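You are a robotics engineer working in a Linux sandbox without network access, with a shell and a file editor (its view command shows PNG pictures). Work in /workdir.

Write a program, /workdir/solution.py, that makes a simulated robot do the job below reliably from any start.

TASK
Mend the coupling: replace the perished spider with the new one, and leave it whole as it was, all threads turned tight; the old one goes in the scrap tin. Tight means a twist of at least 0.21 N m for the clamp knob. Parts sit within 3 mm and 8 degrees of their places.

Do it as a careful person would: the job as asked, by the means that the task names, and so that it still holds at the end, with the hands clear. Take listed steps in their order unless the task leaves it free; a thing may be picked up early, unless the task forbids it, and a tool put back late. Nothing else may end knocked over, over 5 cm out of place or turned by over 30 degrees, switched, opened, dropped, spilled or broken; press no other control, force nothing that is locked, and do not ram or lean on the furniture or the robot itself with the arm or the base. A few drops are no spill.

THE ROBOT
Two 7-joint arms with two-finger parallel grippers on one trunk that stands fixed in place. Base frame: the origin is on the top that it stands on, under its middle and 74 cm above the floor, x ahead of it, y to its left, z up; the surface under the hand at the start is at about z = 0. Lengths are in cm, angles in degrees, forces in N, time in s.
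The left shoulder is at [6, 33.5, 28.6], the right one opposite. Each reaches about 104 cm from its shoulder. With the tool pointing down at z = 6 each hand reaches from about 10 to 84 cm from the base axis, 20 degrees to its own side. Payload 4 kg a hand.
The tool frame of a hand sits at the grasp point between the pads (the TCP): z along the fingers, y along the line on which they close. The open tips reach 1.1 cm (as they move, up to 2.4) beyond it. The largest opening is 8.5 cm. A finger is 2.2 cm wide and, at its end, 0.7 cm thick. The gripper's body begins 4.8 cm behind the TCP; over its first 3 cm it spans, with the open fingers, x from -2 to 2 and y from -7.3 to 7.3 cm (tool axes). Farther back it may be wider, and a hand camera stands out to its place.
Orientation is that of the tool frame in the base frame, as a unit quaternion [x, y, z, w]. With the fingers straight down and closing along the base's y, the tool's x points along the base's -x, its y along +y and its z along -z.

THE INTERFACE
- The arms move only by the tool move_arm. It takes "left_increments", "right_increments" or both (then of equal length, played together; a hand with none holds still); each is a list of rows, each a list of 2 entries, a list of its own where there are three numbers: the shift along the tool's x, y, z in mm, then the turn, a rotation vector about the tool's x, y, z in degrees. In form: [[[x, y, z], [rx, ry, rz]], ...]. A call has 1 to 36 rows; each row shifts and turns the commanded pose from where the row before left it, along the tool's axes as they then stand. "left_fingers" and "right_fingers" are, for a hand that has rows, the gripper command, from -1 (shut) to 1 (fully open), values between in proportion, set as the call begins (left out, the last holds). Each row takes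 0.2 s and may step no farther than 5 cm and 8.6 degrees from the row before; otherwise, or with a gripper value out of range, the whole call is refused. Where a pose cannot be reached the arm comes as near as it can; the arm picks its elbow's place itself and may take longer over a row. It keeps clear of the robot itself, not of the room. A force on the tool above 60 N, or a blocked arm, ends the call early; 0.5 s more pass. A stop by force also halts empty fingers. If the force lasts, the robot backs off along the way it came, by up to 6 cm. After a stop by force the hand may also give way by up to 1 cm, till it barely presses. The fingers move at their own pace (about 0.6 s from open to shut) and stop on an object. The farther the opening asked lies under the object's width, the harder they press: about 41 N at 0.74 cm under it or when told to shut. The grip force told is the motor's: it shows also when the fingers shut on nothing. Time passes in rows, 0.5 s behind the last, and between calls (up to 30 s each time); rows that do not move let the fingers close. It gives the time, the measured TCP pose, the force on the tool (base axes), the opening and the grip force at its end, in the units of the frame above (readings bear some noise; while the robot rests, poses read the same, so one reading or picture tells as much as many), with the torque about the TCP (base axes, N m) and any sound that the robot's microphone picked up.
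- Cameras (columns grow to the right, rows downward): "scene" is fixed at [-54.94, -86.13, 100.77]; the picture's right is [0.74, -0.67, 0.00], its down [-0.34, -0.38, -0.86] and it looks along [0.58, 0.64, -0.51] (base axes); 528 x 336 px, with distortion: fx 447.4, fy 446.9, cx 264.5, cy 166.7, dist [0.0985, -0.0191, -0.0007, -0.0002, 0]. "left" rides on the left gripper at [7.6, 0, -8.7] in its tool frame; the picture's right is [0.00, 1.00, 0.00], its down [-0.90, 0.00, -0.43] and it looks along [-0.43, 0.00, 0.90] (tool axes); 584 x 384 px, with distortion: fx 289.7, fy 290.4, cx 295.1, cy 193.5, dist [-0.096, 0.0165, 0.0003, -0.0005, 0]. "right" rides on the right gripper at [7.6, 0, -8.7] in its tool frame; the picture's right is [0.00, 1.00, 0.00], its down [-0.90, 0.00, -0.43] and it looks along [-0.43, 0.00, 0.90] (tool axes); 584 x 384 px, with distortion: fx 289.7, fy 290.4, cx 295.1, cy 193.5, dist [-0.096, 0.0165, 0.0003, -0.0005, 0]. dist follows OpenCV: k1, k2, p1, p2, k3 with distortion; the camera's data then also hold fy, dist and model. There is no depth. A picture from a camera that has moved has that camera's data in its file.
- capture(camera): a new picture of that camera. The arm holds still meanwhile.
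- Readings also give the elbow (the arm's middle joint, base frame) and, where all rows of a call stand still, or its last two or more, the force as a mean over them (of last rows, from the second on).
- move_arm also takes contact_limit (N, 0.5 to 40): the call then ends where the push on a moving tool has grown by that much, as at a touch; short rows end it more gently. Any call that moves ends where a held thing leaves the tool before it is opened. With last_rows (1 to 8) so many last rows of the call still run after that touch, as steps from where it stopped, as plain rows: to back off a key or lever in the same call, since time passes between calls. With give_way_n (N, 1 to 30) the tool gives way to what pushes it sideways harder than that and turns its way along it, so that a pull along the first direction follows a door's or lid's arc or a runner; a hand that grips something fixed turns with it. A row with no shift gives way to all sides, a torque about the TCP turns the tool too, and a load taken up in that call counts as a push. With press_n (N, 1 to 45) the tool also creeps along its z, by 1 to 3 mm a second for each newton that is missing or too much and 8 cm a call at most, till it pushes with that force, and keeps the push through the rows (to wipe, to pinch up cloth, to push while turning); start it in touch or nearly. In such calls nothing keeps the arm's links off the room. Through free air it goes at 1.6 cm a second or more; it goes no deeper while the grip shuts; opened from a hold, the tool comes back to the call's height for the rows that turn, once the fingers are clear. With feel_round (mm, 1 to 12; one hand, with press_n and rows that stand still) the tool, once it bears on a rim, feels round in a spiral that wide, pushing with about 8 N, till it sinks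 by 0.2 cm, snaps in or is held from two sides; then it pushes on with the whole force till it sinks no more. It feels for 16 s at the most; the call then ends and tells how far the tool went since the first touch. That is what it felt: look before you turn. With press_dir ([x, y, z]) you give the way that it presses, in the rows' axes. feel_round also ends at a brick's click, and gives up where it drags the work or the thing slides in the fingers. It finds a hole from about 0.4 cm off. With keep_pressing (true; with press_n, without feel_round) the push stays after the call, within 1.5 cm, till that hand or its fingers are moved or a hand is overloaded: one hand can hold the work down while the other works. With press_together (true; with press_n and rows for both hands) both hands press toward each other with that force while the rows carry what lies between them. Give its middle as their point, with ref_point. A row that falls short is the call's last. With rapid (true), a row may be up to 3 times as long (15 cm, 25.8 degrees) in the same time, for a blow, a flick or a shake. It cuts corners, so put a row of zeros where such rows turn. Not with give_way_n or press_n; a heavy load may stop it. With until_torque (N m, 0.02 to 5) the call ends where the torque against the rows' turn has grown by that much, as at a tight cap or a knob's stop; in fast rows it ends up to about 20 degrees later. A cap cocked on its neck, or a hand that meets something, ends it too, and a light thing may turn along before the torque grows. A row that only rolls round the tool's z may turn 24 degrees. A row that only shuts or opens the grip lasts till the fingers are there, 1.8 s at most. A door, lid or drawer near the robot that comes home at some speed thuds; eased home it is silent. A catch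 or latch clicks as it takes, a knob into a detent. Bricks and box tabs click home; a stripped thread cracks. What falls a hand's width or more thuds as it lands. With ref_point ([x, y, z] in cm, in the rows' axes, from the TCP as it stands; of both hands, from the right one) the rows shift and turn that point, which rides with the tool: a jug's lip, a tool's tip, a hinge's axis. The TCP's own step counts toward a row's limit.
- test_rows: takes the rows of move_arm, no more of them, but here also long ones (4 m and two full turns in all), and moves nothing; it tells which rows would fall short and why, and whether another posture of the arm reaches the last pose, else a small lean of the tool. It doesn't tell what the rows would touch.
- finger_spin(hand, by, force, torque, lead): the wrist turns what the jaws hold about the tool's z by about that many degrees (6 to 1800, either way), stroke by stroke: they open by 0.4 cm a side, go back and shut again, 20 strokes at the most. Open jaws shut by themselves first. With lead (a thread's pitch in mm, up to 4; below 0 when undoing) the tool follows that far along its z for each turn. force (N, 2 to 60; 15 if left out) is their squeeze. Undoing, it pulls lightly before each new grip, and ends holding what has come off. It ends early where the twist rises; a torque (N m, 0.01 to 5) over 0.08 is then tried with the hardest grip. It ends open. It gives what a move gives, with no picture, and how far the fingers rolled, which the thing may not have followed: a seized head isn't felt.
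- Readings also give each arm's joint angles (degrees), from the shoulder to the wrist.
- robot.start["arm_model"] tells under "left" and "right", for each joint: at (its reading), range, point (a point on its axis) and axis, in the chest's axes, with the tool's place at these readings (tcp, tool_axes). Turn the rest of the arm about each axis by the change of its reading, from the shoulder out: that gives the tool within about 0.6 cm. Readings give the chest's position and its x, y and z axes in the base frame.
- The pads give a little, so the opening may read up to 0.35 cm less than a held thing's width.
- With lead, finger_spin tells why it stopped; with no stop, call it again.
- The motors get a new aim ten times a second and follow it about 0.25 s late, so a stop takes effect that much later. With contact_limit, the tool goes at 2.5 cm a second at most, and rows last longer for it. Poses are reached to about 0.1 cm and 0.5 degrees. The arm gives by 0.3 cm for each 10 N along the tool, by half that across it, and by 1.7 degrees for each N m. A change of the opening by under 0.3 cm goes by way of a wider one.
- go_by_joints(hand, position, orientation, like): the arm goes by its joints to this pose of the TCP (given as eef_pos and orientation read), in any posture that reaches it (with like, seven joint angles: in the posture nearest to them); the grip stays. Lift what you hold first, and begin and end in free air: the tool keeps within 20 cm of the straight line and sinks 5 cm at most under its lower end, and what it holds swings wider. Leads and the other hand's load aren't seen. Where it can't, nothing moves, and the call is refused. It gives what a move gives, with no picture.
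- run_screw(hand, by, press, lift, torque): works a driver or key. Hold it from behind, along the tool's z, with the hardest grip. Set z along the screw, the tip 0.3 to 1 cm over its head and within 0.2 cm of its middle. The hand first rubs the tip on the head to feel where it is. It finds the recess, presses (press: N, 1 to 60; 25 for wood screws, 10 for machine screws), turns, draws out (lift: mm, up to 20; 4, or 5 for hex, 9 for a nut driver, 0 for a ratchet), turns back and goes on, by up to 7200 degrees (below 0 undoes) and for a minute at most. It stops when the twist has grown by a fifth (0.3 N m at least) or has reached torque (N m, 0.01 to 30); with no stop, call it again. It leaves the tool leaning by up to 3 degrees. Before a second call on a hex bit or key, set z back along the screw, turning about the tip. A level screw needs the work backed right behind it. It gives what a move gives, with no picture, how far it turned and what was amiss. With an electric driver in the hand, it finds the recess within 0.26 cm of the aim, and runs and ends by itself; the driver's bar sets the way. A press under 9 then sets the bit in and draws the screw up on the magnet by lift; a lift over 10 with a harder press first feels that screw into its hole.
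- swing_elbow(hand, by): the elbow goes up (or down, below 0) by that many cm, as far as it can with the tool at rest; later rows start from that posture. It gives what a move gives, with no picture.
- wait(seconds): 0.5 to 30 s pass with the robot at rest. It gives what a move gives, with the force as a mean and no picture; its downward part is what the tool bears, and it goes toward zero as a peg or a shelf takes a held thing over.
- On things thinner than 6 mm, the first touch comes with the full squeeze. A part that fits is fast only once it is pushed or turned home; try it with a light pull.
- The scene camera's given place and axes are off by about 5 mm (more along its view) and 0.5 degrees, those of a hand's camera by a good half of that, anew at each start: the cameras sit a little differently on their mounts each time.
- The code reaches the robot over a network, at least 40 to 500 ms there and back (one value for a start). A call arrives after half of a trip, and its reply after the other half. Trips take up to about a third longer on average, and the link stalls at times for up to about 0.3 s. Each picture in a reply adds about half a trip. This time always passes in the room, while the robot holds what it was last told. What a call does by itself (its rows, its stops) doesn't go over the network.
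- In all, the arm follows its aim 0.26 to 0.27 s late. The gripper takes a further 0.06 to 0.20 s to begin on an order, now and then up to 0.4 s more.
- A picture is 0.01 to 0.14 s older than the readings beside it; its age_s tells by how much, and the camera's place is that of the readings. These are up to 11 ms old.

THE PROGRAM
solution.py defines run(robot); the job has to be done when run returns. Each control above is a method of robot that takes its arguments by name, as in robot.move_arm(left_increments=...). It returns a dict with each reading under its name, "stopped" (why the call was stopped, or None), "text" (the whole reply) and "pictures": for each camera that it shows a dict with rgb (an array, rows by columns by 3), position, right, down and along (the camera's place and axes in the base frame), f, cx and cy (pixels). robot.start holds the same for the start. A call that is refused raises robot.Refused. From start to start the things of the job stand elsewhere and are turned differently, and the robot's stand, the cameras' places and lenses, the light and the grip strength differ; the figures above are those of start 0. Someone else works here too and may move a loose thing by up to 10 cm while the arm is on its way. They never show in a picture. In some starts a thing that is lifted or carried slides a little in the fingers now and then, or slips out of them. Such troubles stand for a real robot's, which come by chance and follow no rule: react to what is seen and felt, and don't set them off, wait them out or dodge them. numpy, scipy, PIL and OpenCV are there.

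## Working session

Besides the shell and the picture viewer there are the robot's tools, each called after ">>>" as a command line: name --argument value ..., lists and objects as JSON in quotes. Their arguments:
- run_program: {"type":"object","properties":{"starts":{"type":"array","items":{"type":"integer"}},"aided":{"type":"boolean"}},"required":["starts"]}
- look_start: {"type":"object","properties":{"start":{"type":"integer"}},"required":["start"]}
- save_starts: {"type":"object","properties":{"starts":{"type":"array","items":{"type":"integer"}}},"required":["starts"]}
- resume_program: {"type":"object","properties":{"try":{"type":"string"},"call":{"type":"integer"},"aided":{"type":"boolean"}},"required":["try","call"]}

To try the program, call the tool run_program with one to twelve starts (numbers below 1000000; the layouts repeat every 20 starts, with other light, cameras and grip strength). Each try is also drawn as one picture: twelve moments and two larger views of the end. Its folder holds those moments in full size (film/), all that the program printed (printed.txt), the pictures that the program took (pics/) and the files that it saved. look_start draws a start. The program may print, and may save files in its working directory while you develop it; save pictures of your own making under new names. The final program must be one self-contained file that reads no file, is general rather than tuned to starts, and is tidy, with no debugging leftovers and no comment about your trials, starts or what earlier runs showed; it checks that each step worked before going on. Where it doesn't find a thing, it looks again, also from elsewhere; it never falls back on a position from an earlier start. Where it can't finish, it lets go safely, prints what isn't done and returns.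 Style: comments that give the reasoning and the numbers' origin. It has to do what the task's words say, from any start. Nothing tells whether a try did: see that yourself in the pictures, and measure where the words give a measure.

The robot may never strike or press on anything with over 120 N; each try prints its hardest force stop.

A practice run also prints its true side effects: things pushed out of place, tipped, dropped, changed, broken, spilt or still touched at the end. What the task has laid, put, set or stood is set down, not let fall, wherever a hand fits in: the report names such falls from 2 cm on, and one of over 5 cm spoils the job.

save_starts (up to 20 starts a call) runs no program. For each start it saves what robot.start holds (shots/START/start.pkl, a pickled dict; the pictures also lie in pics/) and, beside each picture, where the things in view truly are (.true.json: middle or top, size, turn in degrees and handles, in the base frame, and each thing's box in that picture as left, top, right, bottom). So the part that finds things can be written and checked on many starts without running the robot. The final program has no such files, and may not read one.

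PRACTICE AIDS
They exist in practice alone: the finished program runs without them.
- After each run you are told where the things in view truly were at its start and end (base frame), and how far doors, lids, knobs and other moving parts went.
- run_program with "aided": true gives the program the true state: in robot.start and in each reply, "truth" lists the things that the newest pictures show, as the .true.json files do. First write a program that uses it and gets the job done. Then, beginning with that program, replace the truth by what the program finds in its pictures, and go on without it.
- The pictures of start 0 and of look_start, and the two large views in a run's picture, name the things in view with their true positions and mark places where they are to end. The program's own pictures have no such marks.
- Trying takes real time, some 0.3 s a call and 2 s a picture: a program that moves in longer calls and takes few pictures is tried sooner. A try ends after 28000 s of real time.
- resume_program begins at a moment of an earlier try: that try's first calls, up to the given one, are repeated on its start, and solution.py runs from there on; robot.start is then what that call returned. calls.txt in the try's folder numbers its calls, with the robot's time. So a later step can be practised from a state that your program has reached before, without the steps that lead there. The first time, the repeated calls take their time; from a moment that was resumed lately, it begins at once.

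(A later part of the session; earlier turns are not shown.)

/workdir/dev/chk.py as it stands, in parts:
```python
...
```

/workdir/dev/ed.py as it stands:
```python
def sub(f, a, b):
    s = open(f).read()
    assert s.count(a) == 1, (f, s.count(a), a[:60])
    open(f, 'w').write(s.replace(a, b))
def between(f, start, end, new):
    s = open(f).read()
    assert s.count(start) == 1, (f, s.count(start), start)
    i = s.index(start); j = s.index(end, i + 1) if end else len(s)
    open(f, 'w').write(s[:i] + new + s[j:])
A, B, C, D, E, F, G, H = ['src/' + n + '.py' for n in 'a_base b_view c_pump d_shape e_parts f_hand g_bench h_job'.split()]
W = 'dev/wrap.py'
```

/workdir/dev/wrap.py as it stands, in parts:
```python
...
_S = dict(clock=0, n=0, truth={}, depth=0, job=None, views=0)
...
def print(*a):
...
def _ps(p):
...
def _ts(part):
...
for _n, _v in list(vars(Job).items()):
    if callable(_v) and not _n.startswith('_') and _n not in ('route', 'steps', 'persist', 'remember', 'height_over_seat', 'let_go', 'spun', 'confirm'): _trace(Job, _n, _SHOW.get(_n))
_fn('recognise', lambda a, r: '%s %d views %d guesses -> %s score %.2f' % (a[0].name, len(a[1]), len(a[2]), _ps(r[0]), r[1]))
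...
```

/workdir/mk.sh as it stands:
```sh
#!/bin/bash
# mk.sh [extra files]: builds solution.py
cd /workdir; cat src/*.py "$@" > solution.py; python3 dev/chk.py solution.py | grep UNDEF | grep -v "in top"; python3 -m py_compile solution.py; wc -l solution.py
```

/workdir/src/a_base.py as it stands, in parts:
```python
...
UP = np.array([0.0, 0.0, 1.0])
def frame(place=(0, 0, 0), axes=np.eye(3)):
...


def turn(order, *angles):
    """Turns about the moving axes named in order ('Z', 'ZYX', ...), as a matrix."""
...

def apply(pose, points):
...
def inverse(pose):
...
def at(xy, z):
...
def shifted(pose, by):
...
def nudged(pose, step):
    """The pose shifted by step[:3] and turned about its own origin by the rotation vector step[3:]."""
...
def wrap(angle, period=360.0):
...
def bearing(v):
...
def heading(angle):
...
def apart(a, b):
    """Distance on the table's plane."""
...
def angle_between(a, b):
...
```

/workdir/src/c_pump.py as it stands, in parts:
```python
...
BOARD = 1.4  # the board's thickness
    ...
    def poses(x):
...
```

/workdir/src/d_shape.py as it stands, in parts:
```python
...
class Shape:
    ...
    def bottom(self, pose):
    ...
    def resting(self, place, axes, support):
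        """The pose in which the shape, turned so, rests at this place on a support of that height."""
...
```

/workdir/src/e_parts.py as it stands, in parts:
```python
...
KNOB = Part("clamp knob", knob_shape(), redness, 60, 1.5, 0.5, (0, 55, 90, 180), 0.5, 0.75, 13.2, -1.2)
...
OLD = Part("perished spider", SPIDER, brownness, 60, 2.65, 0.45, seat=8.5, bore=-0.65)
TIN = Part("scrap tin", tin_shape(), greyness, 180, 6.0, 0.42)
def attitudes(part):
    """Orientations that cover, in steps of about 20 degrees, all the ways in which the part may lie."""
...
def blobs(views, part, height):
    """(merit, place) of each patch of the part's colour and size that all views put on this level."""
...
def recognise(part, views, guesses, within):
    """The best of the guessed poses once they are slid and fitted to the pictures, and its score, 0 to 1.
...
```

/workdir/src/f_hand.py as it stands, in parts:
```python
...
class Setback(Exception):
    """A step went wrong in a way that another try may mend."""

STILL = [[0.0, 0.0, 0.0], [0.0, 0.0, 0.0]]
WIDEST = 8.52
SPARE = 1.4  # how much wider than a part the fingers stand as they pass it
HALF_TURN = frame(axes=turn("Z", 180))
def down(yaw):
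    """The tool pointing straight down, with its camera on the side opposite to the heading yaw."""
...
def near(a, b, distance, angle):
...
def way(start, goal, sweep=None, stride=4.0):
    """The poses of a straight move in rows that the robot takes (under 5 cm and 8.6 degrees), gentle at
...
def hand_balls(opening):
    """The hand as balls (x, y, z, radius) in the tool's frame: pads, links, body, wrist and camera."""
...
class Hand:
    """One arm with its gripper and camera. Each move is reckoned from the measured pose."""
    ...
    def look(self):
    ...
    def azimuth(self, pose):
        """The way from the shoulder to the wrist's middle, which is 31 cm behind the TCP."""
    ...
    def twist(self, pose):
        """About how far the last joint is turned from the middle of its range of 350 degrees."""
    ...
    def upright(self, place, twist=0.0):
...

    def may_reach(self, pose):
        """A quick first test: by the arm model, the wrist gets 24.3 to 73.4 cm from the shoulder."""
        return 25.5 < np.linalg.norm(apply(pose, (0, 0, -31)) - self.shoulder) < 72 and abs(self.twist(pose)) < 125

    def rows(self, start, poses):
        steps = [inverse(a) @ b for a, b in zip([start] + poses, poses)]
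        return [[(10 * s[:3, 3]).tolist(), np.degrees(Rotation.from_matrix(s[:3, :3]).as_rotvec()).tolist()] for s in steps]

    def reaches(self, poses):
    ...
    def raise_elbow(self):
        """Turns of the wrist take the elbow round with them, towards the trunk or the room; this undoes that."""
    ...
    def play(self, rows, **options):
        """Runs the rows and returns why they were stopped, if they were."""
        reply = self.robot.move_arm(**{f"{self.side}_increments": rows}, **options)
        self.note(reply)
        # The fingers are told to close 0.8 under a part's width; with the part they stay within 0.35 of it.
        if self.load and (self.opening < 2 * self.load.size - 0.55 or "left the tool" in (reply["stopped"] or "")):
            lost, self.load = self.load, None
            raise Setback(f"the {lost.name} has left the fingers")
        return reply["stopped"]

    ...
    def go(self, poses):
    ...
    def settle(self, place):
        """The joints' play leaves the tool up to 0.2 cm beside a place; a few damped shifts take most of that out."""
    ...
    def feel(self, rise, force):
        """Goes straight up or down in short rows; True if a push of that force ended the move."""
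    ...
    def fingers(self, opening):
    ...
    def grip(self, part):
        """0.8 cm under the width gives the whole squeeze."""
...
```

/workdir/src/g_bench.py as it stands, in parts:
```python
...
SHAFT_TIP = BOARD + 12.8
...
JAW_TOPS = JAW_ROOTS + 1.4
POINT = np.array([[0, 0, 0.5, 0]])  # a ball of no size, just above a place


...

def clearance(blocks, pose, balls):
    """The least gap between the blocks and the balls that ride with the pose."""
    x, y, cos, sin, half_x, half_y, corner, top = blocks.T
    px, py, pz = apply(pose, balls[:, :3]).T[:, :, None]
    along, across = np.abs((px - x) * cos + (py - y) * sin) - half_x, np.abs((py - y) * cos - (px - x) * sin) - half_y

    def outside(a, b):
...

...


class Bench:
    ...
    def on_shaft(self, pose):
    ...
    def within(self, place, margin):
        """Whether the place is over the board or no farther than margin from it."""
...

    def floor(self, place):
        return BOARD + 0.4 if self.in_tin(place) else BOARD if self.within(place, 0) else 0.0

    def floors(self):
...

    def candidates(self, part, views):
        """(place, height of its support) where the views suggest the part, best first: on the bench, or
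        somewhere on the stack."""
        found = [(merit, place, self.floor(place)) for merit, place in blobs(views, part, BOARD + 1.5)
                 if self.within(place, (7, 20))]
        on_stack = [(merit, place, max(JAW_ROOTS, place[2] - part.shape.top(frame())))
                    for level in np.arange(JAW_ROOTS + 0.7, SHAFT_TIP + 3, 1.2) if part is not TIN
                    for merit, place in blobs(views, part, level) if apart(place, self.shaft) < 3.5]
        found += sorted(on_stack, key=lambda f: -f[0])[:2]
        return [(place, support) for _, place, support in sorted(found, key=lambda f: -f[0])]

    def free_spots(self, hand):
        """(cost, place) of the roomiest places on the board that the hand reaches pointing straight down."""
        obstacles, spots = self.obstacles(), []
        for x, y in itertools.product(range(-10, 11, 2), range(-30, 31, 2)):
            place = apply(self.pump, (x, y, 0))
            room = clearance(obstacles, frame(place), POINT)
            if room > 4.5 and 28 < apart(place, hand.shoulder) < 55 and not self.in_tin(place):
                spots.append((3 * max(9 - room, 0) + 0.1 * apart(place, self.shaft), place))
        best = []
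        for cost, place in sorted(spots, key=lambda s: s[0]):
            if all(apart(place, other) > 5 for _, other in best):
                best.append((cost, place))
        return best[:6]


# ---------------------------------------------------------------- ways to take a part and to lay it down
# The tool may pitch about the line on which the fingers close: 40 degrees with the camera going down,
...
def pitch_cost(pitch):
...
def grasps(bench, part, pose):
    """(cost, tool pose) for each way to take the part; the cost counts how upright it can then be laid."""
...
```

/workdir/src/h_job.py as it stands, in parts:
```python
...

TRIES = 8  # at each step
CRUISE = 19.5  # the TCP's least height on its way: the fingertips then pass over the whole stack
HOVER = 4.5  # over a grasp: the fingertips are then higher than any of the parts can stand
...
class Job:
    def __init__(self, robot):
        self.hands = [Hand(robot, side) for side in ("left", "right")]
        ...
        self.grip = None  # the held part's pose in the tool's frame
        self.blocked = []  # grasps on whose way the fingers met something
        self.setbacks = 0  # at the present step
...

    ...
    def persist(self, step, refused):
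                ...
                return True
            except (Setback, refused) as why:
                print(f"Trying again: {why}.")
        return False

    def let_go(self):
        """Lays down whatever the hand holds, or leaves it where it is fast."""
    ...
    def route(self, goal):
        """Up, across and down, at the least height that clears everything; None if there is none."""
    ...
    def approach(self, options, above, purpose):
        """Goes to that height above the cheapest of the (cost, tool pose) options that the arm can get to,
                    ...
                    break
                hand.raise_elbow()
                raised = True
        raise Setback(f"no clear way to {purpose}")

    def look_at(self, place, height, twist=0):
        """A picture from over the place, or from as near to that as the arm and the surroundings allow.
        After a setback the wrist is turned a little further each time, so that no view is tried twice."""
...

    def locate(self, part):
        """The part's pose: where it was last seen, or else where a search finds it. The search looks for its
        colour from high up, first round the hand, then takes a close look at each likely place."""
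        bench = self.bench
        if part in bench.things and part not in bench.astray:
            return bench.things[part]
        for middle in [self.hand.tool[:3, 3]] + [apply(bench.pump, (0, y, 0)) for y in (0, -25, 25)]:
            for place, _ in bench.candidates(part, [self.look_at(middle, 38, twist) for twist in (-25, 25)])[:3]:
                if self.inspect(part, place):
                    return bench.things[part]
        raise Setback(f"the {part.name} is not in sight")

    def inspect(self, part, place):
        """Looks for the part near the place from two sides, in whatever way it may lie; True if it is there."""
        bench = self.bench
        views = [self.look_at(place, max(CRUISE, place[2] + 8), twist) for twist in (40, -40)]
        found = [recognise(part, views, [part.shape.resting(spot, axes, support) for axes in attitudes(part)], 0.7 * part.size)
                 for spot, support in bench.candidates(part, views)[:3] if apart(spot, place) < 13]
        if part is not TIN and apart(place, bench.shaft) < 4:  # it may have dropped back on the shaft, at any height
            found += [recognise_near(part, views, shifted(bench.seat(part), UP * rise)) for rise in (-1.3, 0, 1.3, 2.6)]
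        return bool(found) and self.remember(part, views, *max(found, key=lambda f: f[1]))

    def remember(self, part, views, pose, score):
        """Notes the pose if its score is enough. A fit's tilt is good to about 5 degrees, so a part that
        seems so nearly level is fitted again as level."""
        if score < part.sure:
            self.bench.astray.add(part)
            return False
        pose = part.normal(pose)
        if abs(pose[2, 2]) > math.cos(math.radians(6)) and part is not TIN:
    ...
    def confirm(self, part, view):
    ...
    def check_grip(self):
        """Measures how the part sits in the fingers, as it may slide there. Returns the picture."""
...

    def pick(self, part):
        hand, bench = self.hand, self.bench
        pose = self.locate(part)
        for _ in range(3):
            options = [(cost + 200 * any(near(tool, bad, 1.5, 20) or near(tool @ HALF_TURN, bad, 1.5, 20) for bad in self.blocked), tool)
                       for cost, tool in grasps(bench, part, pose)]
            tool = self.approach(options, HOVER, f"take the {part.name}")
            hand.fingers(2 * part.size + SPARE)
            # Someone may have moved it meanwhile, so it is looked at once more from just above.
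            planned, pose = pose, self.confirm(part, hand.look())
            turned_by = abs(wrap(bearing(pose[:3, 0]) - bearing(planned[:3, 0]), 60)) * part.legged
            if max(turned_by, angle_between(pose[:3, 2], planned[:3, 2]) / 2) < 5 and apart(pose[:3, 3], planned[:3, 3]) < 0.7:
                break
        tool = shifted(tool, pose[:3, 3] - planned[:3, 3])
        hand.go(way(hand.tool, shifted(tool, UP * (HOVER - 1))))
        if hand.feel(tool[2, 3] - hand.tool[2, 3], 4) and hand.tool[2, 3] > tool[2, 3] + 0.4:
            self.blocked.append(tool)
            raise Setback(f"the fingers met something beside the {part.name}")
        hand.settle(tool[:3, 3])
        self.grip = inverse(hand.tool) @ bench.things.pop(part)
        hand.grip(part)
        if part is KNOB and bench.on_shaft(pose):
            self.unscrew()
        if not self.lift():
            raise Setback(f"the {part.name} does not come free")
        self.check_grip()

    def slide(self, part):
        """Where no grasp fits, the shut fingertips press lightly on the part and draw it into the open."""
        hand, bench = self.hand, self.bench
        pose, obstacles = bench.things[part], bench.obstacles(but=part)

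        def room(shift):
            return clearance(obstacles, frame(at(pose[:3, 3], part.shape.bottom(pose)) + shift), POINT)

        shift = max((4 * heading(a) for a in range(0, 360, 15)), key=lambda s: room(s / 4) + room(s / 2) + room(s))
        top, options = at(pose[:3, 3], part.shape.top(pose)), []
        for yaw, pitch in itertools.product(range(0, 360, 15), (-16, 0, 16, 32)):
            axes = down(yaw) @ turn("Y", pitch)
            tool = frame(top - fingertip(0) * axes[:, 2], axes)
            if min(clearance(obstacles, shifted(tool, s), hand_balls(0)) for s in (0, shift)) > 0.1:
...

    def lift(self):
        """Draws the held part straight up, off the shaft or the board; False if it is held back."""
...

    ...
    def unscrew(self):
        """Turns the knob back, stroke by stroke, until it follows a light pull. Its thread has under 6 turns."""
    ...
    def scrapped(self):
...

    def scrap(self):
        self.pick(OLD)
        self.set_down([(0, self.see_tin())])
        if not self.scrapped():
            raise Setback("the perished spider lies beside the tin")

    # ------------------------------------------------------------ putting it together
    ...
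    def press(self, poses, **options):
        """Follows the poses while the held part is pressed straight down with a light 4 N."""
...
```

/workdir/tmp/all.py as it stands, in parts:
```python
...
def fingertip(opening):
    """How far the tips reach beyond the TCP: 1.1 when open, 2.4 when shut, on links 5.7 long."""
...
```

```bash
cd /workdir; python3 - <<'E'
exec(open('dev/ed.py').read())
between(F,"    def may_reach(self, pose):","    def rows(",'''    def may_reach(self, pose):
        """A quick first test: by the arm model, the wrist gets 24.3 to 73.4 cm from the shoulder. It is never
        taken behind the shoulder, where nothing is known of the room."""
        stretch = np.linalg.norm(apply(pose, (0, 0, -31)) - self.shoulder)
        return 25.5 < stretch < 72 and abs(self.twist(pose)) < 125 and abs(self.azimuth(pose)) < 95

''')
sub(G,"POINT = np.array([[0, 0, 0.5, 0]])  # a ball of no size, just above a place\n","")
between(G,"def clearance(",'    x, y, cos, sin','''def clearance(blocks, pose, balls=np.zeros((1, 4))):
    """The least gap between the blocks and the balls that ride with the pose, or else its origin."""
''')
sub(G,"clearance(obstacles, frame(place), POINT)","clearance(obstacles, frame(at(place, BOARD + 0.5)))")
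between(G,"    def candidates(","    def free_spots(",'''    def candidates(self, part, views):
        """(place, height of its support) where the views suggest the part, best first: on the bench, or on
        top of something that stands on the board. The arms' own grey feet are left out."""
        obstacles = self.obstacles(but=part)
        found = [(merit, place, self.floor(place)) for merit, place in blobs(views, part, BOARD + 1.5)
                 if self.within(place, (12, 20)) and all(apart(place, shoulder) > 9 for shoulder in self.shoulders)]
        raised = [(merit, place, level - part.shape.top(frame()))
                  for level in np.arange(BOARD + 2.7, SHAFT_TIP + 3, 1.2) if part is not TIN
                  for merit, place in blobs(views, part, level)
                  if self.within(place, 0) and -1 < clearance(obstacles, frame(place)) < part.size]
        found += sorted(raised, key=lambda f: -f[0])[:2]
        return [(place, support) for _, place, support in sorted(found, key=lambda f: -f[0])]

    def ways_out(self, part, shoulder):
        """Level shifts of 4 cm for a part that is hemmed in, best first: they should give it room all the way,
        keep it on the board, and keep it where the hand can point straight down."""
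        pose = self.things[part]
        foot = at(pose[:3, 3], part.shape.bottom(pose) + 0.7)
        walls = np.array([b for b in [*self.obstacles(but=part), *self.floors()] if b[-1] > foot[2]])

        def merit(shift):
            room = sum(clearance(walls, frame(foot + share * shift)) for share in (0.25, 0.5, 1))
            return room + 3 * self.within(foot + shift, -2) + 0.5 * min(apart(foot + shift, shoulder), 28)

        return sorted((4 * heading(a) for a in range(0, 360, 15)), key=merit, reverse=True)

''')
sub(H,'''                hand.raise_elbow()
                raised = True
        raise Setback''','''                hand.raise_elbow()
                raised = True
        # From high over the pump the way to all of the board is open, so the next try begins there.
        if (route := self.route(hand.upright(at(self.bench.shaft, 30)))) and hand.reaches(route):
            hand.go(route)
        raise Setback''')
between(H,"    def locate(self, part):","        if part is not TIN and apart(place, bench.shaft) < 4",'''    def locate(self, part):
        """The part's pose: where it was last seen, or else where a search finds it."""
        bench, tried = self.bench, []
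        if part in bench.things and part not in bench.astray:
            return bench.things[part]
        for place in self.likely_places(part):
            if all(apart(place, other) > 5 for other in tried):
                tried.append(place)
                with suppress(Setback):  # a place that the hand cannot get to must not end the search
                    if self.inspect(part, place):
                        return bench.things[part]
        raise Setback(f"the {part.name} is not in sight")

    def likely_places(self, part):
        """Where the part was last, then wherever its colour shows from high over the board's middle and ends."""
        if part in self.bench.things:
            yield self.bench.things[part][:3, 3]
        for y in (0, -25, 25):
            views = [self.look_at(apply(self.bench.pump, (0, y, 0)), 38, twist) for twist in (-25, 25)]
            yield from [place for place, _ in self.bench.candidates(part, views)[:6]]

    def inspect(self, part, place):
        """Looks for the part near the place from two sides, in whatever way it may lie; True if it is there."""
        bench = self.bench
        views = [self.look_at(place, max(CRUISE, place[2] + 8), twist) for twist in (40, -40)]
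        spots = [(spot, support) for spot, support in bench.candidates(part, views) if apart(spot, place) < 13]
        found = [recognise(part, views, [part.shape.resting(spot, axes, support) for axes in attitudes(part)], 0.7 * part.size)
                 for spot, support in spots[:4]]
''')
sub(H,'''            except (Setback, refused) as why:
                print(f"Trying again: {why}.")
''','''            except (Setback, refused) as why:
                print(f"Trying again: {why}.")
                if isinstance(why, Slipped):
                    self.bench.fallen(why.part, self.hand.tool @ self.grip)
''')
sub(F,'''STILL = [[''','''class Slipped(Setback):
    def __init__(self, part):
        super().__init__(f"the {part.name} has left the fingers")
        self.part = part


STILL = [[''')
sub(F,'''            raise Setback(f"the {lost.name} has left the fingers")''','''            raise Slipped(lost)''')
sub(G,"    def floor(self, place):",'''    def fallen(self, part, pose):
        """Notes that the part has fallen from this pose; it is looked for below it first."""
        self.things[part] = part.shape.resting(pose[:3, 3], np.eye(3), BOARD)
        self.astray.add(part)

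    def floor(self, place):''')
between(H,"    def pick(self, part):","    def lift(self):",'''    def pick(self, part):
        bench, pose = self.bench, self.locate(part)
        try:
            self.close_on(part)
        except Setback as why:
            if part not in bench.astray and not bench.on_shaft(pose):  # it is there, but hard to get at
                print(f"Making room: {why}.")
                self.slide(part)
            raise
        if part is KNOB and bench.on_shaft(pose):
            self.unscrew()
        if not self.lift():
            raise Setback(f"the {part.name} does not come free")
        self.check_grip()

    def close_on(self, part):
        hand, bench = self.hand, self.bench
        pose = bench.things[part]
        for _ in range(3):
            options = [(cost + 200 * any(near(tool, bad, 1.5, 20) or near(tool @ HALF_TURN, bad, 1.5, 20) for bad in self.failed), tool)
                       for cost, tool in grasps(bench, part, pose)]
            tool = self.approach(options, HOVER, f"take the {part.name}")
            hand.fingers(2 * part.size + SPARE)
            # Someone may have moved it meanwhile, so it is looked at once more from just above.
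            planned, pose = pose, self.confirm(part, hand.look())
            turned_by = abs(wrap(bearing(pose[:3, 0]) - bearing(planned[:3, 0]), 60)) * part.legged
            if max(turned_by, angle_between(pose[:3, 2], planned[:3, 2]) / 2) < 5 and apart(pose[:3, 3], planned[:3, 3]) < 0.7:
                break
        tool = shifted(tool, pose[:3, 3] - planned[:3, 3])
        self.failed.append(tool)  # until it has worked
        hand.go(way(hand.tool, shifted(tool, UP * (HOVER - 1))))
        if hand.feel(tool[2, 3] - hand.tool[2, 3], 4) and hand.tool[2, 3] > tool[2, 3] + 0.4:
            raise Setback(f"the fingers met something beside the {part.name}")
        hand.settle(tool[:3, 3])
        self.grip = inverse(hand.tool) @ pose
        hand.grip(part)
        del self.failed[-1], bench.things[part]

    def slide(self, part):
        """The shut fingertips press lightly on the part and draw it into the open; if it leans, it falls flat."""
        hand, bench = self.hand, self.bench
        bench.astray.add(part)  # the failed grasp may have shifted it
        pose, obstacles = self.locate(part), bench.obstacles(but=part)
        top = at(pose[:3, 3], part.shape.top(pose))
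        tools = [(pitch_cost(pitch), frame(top, down(yaw) @ turn("Y", pitch)) @ frame(-UP * fingertip(0)))
                 for yaw in range(0, 360, 15) for pitch in (-16, 0, 16, 32)]

        def fits(tool):
            return hand.may_reach(tool) and clearance(obstacles, tool, hand_balls(0)) > 0.1

        for shift in bench.ways_out(part, hand.shoulder):
            if options := [(cost, tool) for cost, tool in tools if fits(tool) and fits(shifted(tool, shift))]:
                break
        tool = self.approach(options, HOVER, f"slide the {part.name}")
        hand.fingers(0)
        bench.astray.add(part)
        hand.go(way(hand.tool, shifted(tool, UP * 1.5)))
        if hand.feel(pose[2, 3] - top[2] - 1.5, 3):
            path = way(hand.tool, shifted(hand.tool, shift), stride=0.2)
            if hand.reaches(path):  # while it presses, the arm does not keep clear of itself
                self.press(path)
        hand.go(way(hand.tool, shifted(hand.tool, UP * HOVER)))

''')
sub(H,"self.blocked = []  # grasps on whose way the fingers met something","self.failed = []  # grasps that did not work")
sub(H,"TRIES = 8 ","TRIES = 10 ")
sub(H,'''    def scrap(self):
        self.pick(OLD)
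''','''    def scrap(self):
        # A spider that has slipped into the tin is taken up and laid down properly, unless that keeps failing.
        if self.setbacks >= TRIES - 3 and self.scrapped():
            return
        self.pick(OLD)
''')
sub(W,"'spun', 'confirm')","'spun', 'confirm', 'likely_places')")
E
cat > dev/drop.py <<'E'

# ---- fault injection: opens the fingers on the way, at a random tilt
import random as _r
_D = dict(left=dict(), rng=None)
DROPS, CHANCE, TILT = 2, 0.45, 25
_go = Hand.go
def _go2(s, poses):
    part = s.load
    if _D['rng'] is None: _D['rng'] = _r.Random(int(abs(s.mount[0, 3]) * 1e6))
    rng, job = _D['rng'], _S['job']
    if part and len(poses) > 6 and _D['left'].setdefault(part.name, DROPS) > 0 and rng.random() < CHANCE:
        _D['left'][part.name] -= 1
        k = rng.randrange(2, len(poses)); _go(s, poses[:k])
        here = s.tool; pose = here @ job.grip
        high = part.shape.bottom(pose) > SHAFT_TIP + 0.5 or (apart(pose[:3, 3], job.bench.shaft) > 12 and here[2, 3] > 12)
        lean = heading(rng.uniform(0, 360)) * rng.uniform(0, TILT) * high
        goal = nudged(here, np.r_[0, 0, 1.0 * high, lean])
        if not (s.reaches(way(here, goal)) and clearance(job.bench.obstacles(), goal, hand_balls(6.0)) > 1): goal = here; lean = lean * 0
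        _go(s, way(s.tool, goal))
        print('DROP', part.name, 'from', (s.tool @ job.grip)[:3, 3].round(1), 'lean %.0f' % np.linalg.norm(lean))
        s.load = None; s.fingers(s.opening + 1.0); _go(s, way(s.tool, here)); s.fingers(2 * part.size - 0.8); s.load = part
        _D['report'] = part
        s.play([STILL])
        return
    _go(s, poses)
Hand.go = _go2
_loc = Job.locate
def _loc2(s, part):
    try: return _loc(s, part)
    finally:
        if _D.get('report') is part:
            _D['report'] = None; print('  lies', _ts(part), 'seen', 'NO' if part in s.bench.astray else _ps(s.bench.things[part]))
Job.locate = _loc2
E
./mk.sh dev/wrap.py dev/drop.py
```

```text
1620 solution.py
```

>>> run_program --starts '[3,5,6,9]' --aided true

```text
start 3: the program ran to its end; ended at 785 s after 295 calls; force stops 0; side effects: cpl worn was dropped, not set down; picture: runs/020_start3/film.png
truly, at the start (base frame, cm): new spider middle [24.0, 6.1, 2.1], turned -30.0 degrees; pulley hub middle [29.5, 29.0, 11.3], turned -90.0 degrees; clamp knob middle [29.5, 29.0, 14.6], turned -90.0 degrees; perished spider middle [29.5, 29.0, 9.9], turned -90.0 degrees; cpl scrap top [38.0, 9.0, 1.8], turned -90.0 degrees; lid middle [62.5, -8.0, 17.3], turned -90.0 degrees; scrap tin middle [38.0, 9.0, 2.8], turned -90.0 degrees; coupling leaflet middle [58.0, 34.8, 13.3], turned -90.0 degrees; spray can middle [62.5, -8.0, 8.9], turned -90.0 degrees; oil pump middle [29.5, 29.0, 7.8], turned -90.0 degrees; coupling board middle [29.5, 29.0, 1.3], turned -90.0 degrees; ear defenders middle [56.5, -24.0, 4.1], turned -110.0 degrees
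truly, at the end (base frame, cm): new spider middle [24.0, 6.1, 2.1], turned -30.0 degrees; pulley hub middle [27.6, 56.9, 3.5], turned -30.0 degrees; clamp knob middle [31.4, 47.0, 2.6], turned -106.0 degrees; perished spider middle [46.0, 18.3, 1.7], turned -44.0 degrees; cpl scrap top [38.0, 9.0, 1.8], turned -90.0 degrees; oil pump middle [29.5, 29.0, 7.8], turned -90.0 degrees; coupling board middle [29.5, 29.0, 1.3], turned -90.0 degrees; lid middle [62.5, -8.0, 17.3], turned -90.0 degrees; ear defenders middle [56.5, -24.0, 4.1], turned -110.0 degrees; coupling leaflet middle [58.0, 34.8, 13.3], turned -90.0 degrees; scrap tin middle [38.0, 9.0, 2.8], turned -90.0 degrees; spray can middle [62.5, -8.0, 8.9], turned -90.0 degrees
[337] DROP perished spider from [31.4 24.9 20.2] lean 16
[343] Trying again: the perished spider has left the fingers.
[378]   lies  TRUE [46.0, 18.3, 1.7] yaw -44.0 tilt 155 seen [45.99 18.27  1.65] yaw 51.0 tilt 23.6
[412] Making room: no clear way to take the perished spider.
[454] Trying again: no clear way to slide the perished spider.
[455] Making room: no clear way to take the perished spider.
[487] Trying again: no clear way to slide the perished spider.
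[488] Making room: no clear way to take the perished spider.
[525] Trying again: no clear way to slide the perished spider.
[527] Making room: no clear way to take the perished spider.
[569] Trying again: no clear way to slide the perished spider.
[570] Making room: no clear way to take the perished spider.
[609] Trying again: no clear way to slide the perished spider.
[610] Making room: no clear way to take the perished spider.
[644] Trying again: no clear way to slide the perished spider.
[656] Making room: no clear way to take the perished spider.
[695] Trying again: no clear way to slide the perished spider.
[706] Making room: no clear way to take the perished spider.
[735] Trying again: no clear way to slide the perished spider.
[745] Making room: no clear way to take the perished spider.
[781] Trying again: no clear way to slide the perished spider.
[784] Not done: put the perished spider in the scrap tin; fit the new spider; fit the pulley hub; screw the clamp knob tight; check the scrap tin; bring the hand clear.
[784] calls 295 views 59 cpu 327

start 5: the program ran to its end; ended at 1076 s after 466 calls; force stops 0; side effects: none; picture: runs/020_start5/film.png
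truly, at the start (base frame, cm): new spider middle [26.9, 1.3, 2.1], turned -49.0 degrees; pulley hub middle [29.5, 29.0, 11.3], turned -90.0 degrees; clamp knob middle [29.5, 29.0, 14.6], turned -90.0 degrees; perished spider middle [29.5, 29.0, 9.9], turned -90.0 degrees; cpl scrap top [38.0, 9.0, 1.8], turned -90.0 degrees; lid middle [62.5, -8.0, 17.3], turned -90.0 degrees; scrap tin middle [38.0, 9.0, 2.8], turned -90.0 degrees; spray can middle [62.5, -8.0, 8.9], turned -90.0 degrees; flask cup middle [61.5, 87.0, 23.2], turned -90.0 degrees; oil pump middle [29.5, 29.0, 7.8], turned -90.0 degrees; ear defenders middle [56.5, -24.0, 4.1], turned -110.0 degrees; coupling leaflet middle [56.7, 30.1, 13.3], turned -91.0 degrees; coupling board middle [29.5, 29.0, 1.3], turned -90.0 degrees; enamel mug middle [57.5, 76.0, 4.0], turned -140.0 degrees; vacuum flask middle [61.5, 87.0, 12.7], turned -90.0 degrees
truly, at the end (base frame, cm): new spider middle [29.5, 29.0, 9.9], turned -31.0 degrees; pulley hub middle [29.5, 29.0, 11.3], turned 149.0 degrees; clamp knob middle [29.5, 28.9, 14.6], turned -52.0 degrees; perished spider middle [38.1, 8.8, 2.5], turned 90.0 degrees; cpl scrap top [38.0, 9.0, 1.8], turned -90.0 degrees; oil pump middle [29.5, 28.9, 7.8], turned -90.0 degrees; coupling board middle [29.5, 29.0, 1.3], turned -90.0 degrees; lid middle [62.5, -8.0, 17.3], turned -90.0 degrees; coupling leaflet middle [56.7, 30.1, 13.3], turned -91.0 degrees; ear defenders middle [56.5, -24.0, 4.1], turned -110.0 degrees; scrap tin middle [38.0, 9.0, 2.8], turned -90.0 degrees; spray can middle [62.5, -8.0, 8.9], turned -90.0 degrees
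[332] DROP perished spider from [35.7 14.9 18.7] lean 16
[338] Trying again: the perished spider has left the fingers.
[346]   lies  TRUE [37.0, 20.5, 2.1] yaw 73.0 tilt 180 seen [37.02 20.54  2.13] yaw 42.7 tilt 0.0
[473] DROP pulley hub from [28.4 37.1 20.5] lean 12
[477] Trying again: the pulley hub has left the fingers.
[526]   lies  TRUE [15.5, 61.0, 3.5] yaw 101.0 tilt 180 seen [15.51 61.04  3.49] yaw -79.5 tilt 180.0
[670] DROP pulley hub from [34.8 56.3 18.8] lean 6
[674] Trying again: the pulley hub has left the fingers.
[682]   lies  TRUE [24.7, 48.5, 3.5] yaw 107.0 tilt 180 seen [24.6  48.49  3.6 ] yaw 166.8 tilt 180.0
[1062] The knob is tightened to 0.46 N m.
[1076] The coupling is mended.
[1076] calls 466 views 76 cpu 454

start 6: the program ran to its end; ended at 1076 s after 430 calls; force stops 0; side effects: none; picture: runs/020_start6/film.png
truly, at the start (base frame, cm): new spider middle [21.9, 13.7, 2.1], turned -88.0 degrees; pulley hub middle [29.5, 29.0, 11.3], turned -90.0 degrees; clamp knob middle [29.5, 29.0, 14.6], turned -90.0 degrees; perished spider middle [29.5, 29.0, 9.9], turned -90.0 degrees; cpl scrap top [38.0, 9.0, 1.8], turned -90.0 degrees; scrap tin middle [38.0, 9.0, 2.8], turned -90.0 degrees; lid middle [62.5, -8.0, 17.3], turned -90.0 degrees; coupling leaflet middle [57.1, 23.8, 13.3], turned -88.0 degrees; oil pump middle [29.5, 29.0, 7.8], turned -90.0 degrees; spray can middle [62.5, -8.0, 8.9], turned -90.0 degrees; coupling board middle [29.5, 29.0, 1.3], turned -90.0 degrees; ear defenders middle [56.5, -24.0, 4.1], turned -110.0 degrees
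truly, at the end (base frame, cm): new spider middle [29.5, 29.0, 9.9], turned -90.0 degrees; pulley hub middle [29.4, 29.1, 11.3], turned -90.0 degrees; clamp knob middle [29.5, 29.0, 14.6], turned -89.0 degrees; perished spider middle [38.2, 9.2, 2.5], turned -89.0 degrees; cpl scrap top [38.0, 9.0, 1.8], turned -90.0 degrees; oil pump middle [29.5, 29.0, 7.8], turned -90.0 degrees; coupling board middle [29.5, 29.0, 1.3], turned -90.0 degrees; lid middle [62.5, -8.0, 17.3], turned -90.0 degrees; ear defenders middle [56.5, -24.0, 4.1], turned -110.0 degrees; coupling leaflet middle [57.1, 23.8, 13.3], turned -88.0 degrees; scrap tin middle [38.0, 9.0, 2.8], turned -90.0 degrees; spray can middle [62.5, -8.0, 8.9], turned -90.0 degrees
[295] DROP clamp knob from [31.5 46.2 16.8] lean 23
[302] Trying again: the clamp knob has left the fingers.
[313]   lies  TRUE [27.0, 42.8, 2.6] yaw -20.0 tilt 180 seen [26.88 42.7   2.47] yaw 160.4 tilt 180.0
[651] DROP clamp knob from [37.6 45.3 17.2] lean 19
[657] Trying again: the clamp knob has left the fingers.
[670]   lies  TRUE [30.1, 49.7, 2.6] yaw -86.0 tilt 180 seen [30.03 49.8   2.46] yaw 33.3 tilt 180.0
[855] Trying again: the clamp knob is not where it was expected.
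[1056] The knob is tightened to 0.44 N m.
[1075] The coupling is mended.
[1075] calls 430 views 73 cpu 182

start 9: the program ran to its end; ended at 858 s after 368 calls; force stops 0; side effects: none; picture: runs/020_start9/film.png
truly, at the start (base frame, cm): new spider middle [21.6, 8.2, 2.1], turned 4.0 degrees; pulley hub middle [29.5, 29.0, 11.3], turned -90.0 degrees; clamp knob middle [29.5, 29.0, 14.6], turned -90.0 degrees; perished spider middle [29.5, 29.0, 9.9], turned -90.0 degrees; cpl scrap top [38.0, 9.0, 1.8], turned -90.0 degrees; scrap tin middle [38.0, 9.0, 2.8], turned -90.0 degrees; lid middle [62.5, -8.0, 17.3], turned -90.0 degrees; spray can middle [62.5, -8.0, 8.9], turned -90.0 degrees; oil pump middle [29.5, 29.0, 7.8], turned -90.0 degrees; coupling board middle [29.5, 29.0, 1.3], turned -90.0 degrees; ear defenders middle [56.5, -24.0, 4.1], turned -110.0 degrees; coupling leaflet middle [58.7, 35.3, 13.3], turned -90.0 degrees
truly, at the end (base frame, cm): new spider middle [29.4, 29.0, 9.9], turned -30.0 degrees; pulley hub middle [29.4, 29.0, 11.3], turned -91.0 degrees; clamp knob middle [29.5, 29.0, 14.6], turned -48.0 degrees; perished spider middle [37.9, 9.0, 2.5], turned -89.0 degrees; cpl scrap top [38.0, 9.0, 1.8], turned -90.0 degrees; oil pump middle [29.5, 29.0, 7.8], turned -90.0 degrees; coupling board middle [29.5, 29.0, 1.3], turned -90.0 degrees; lid middle [62.5, -8.0, 17.3], turned -90.0 degrees; ear defenders middle [56.5, -24.0, 4.1], turned -110.0 degrees; scrap tin middle [38.0, 9.0, 2.8], turned -90.0 degrees; coupling leaflet middle [58.7, 35.3, 13.3], turned -90.0 degrees; spray can middle [62.5, -8.0, 8.9], turned -90.0 degrees
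[364] DROP perished spider from [37.9  9.1  9.3] lean 0
[369] Trying again: the perished spider has left the fingers.
[380]   lies  TRUE [37.2, 9.5, 2.5] yaw -90.0 tilt 0 seen [37.26  9.49  2.62] yaw 0.1 tilt 0.0
[476] DROP new spider from [21.6  8.2  9.8] lean 0
[481] Trying again: the new spider has left the fingers.
[490]   lies  TRUE [21.5, 8.1, 2.1] yaw 4.0 tilt 0 seen [21.5   8.16  2.08] yaw 33.9 tilt 0.0
[572] Trying again: the pulley hub has left the fingers.
[840] The knob is tightened to 0.42 N m.
[858] The coupling is mended.
[858] calls 368 views 61 cpu 194
```

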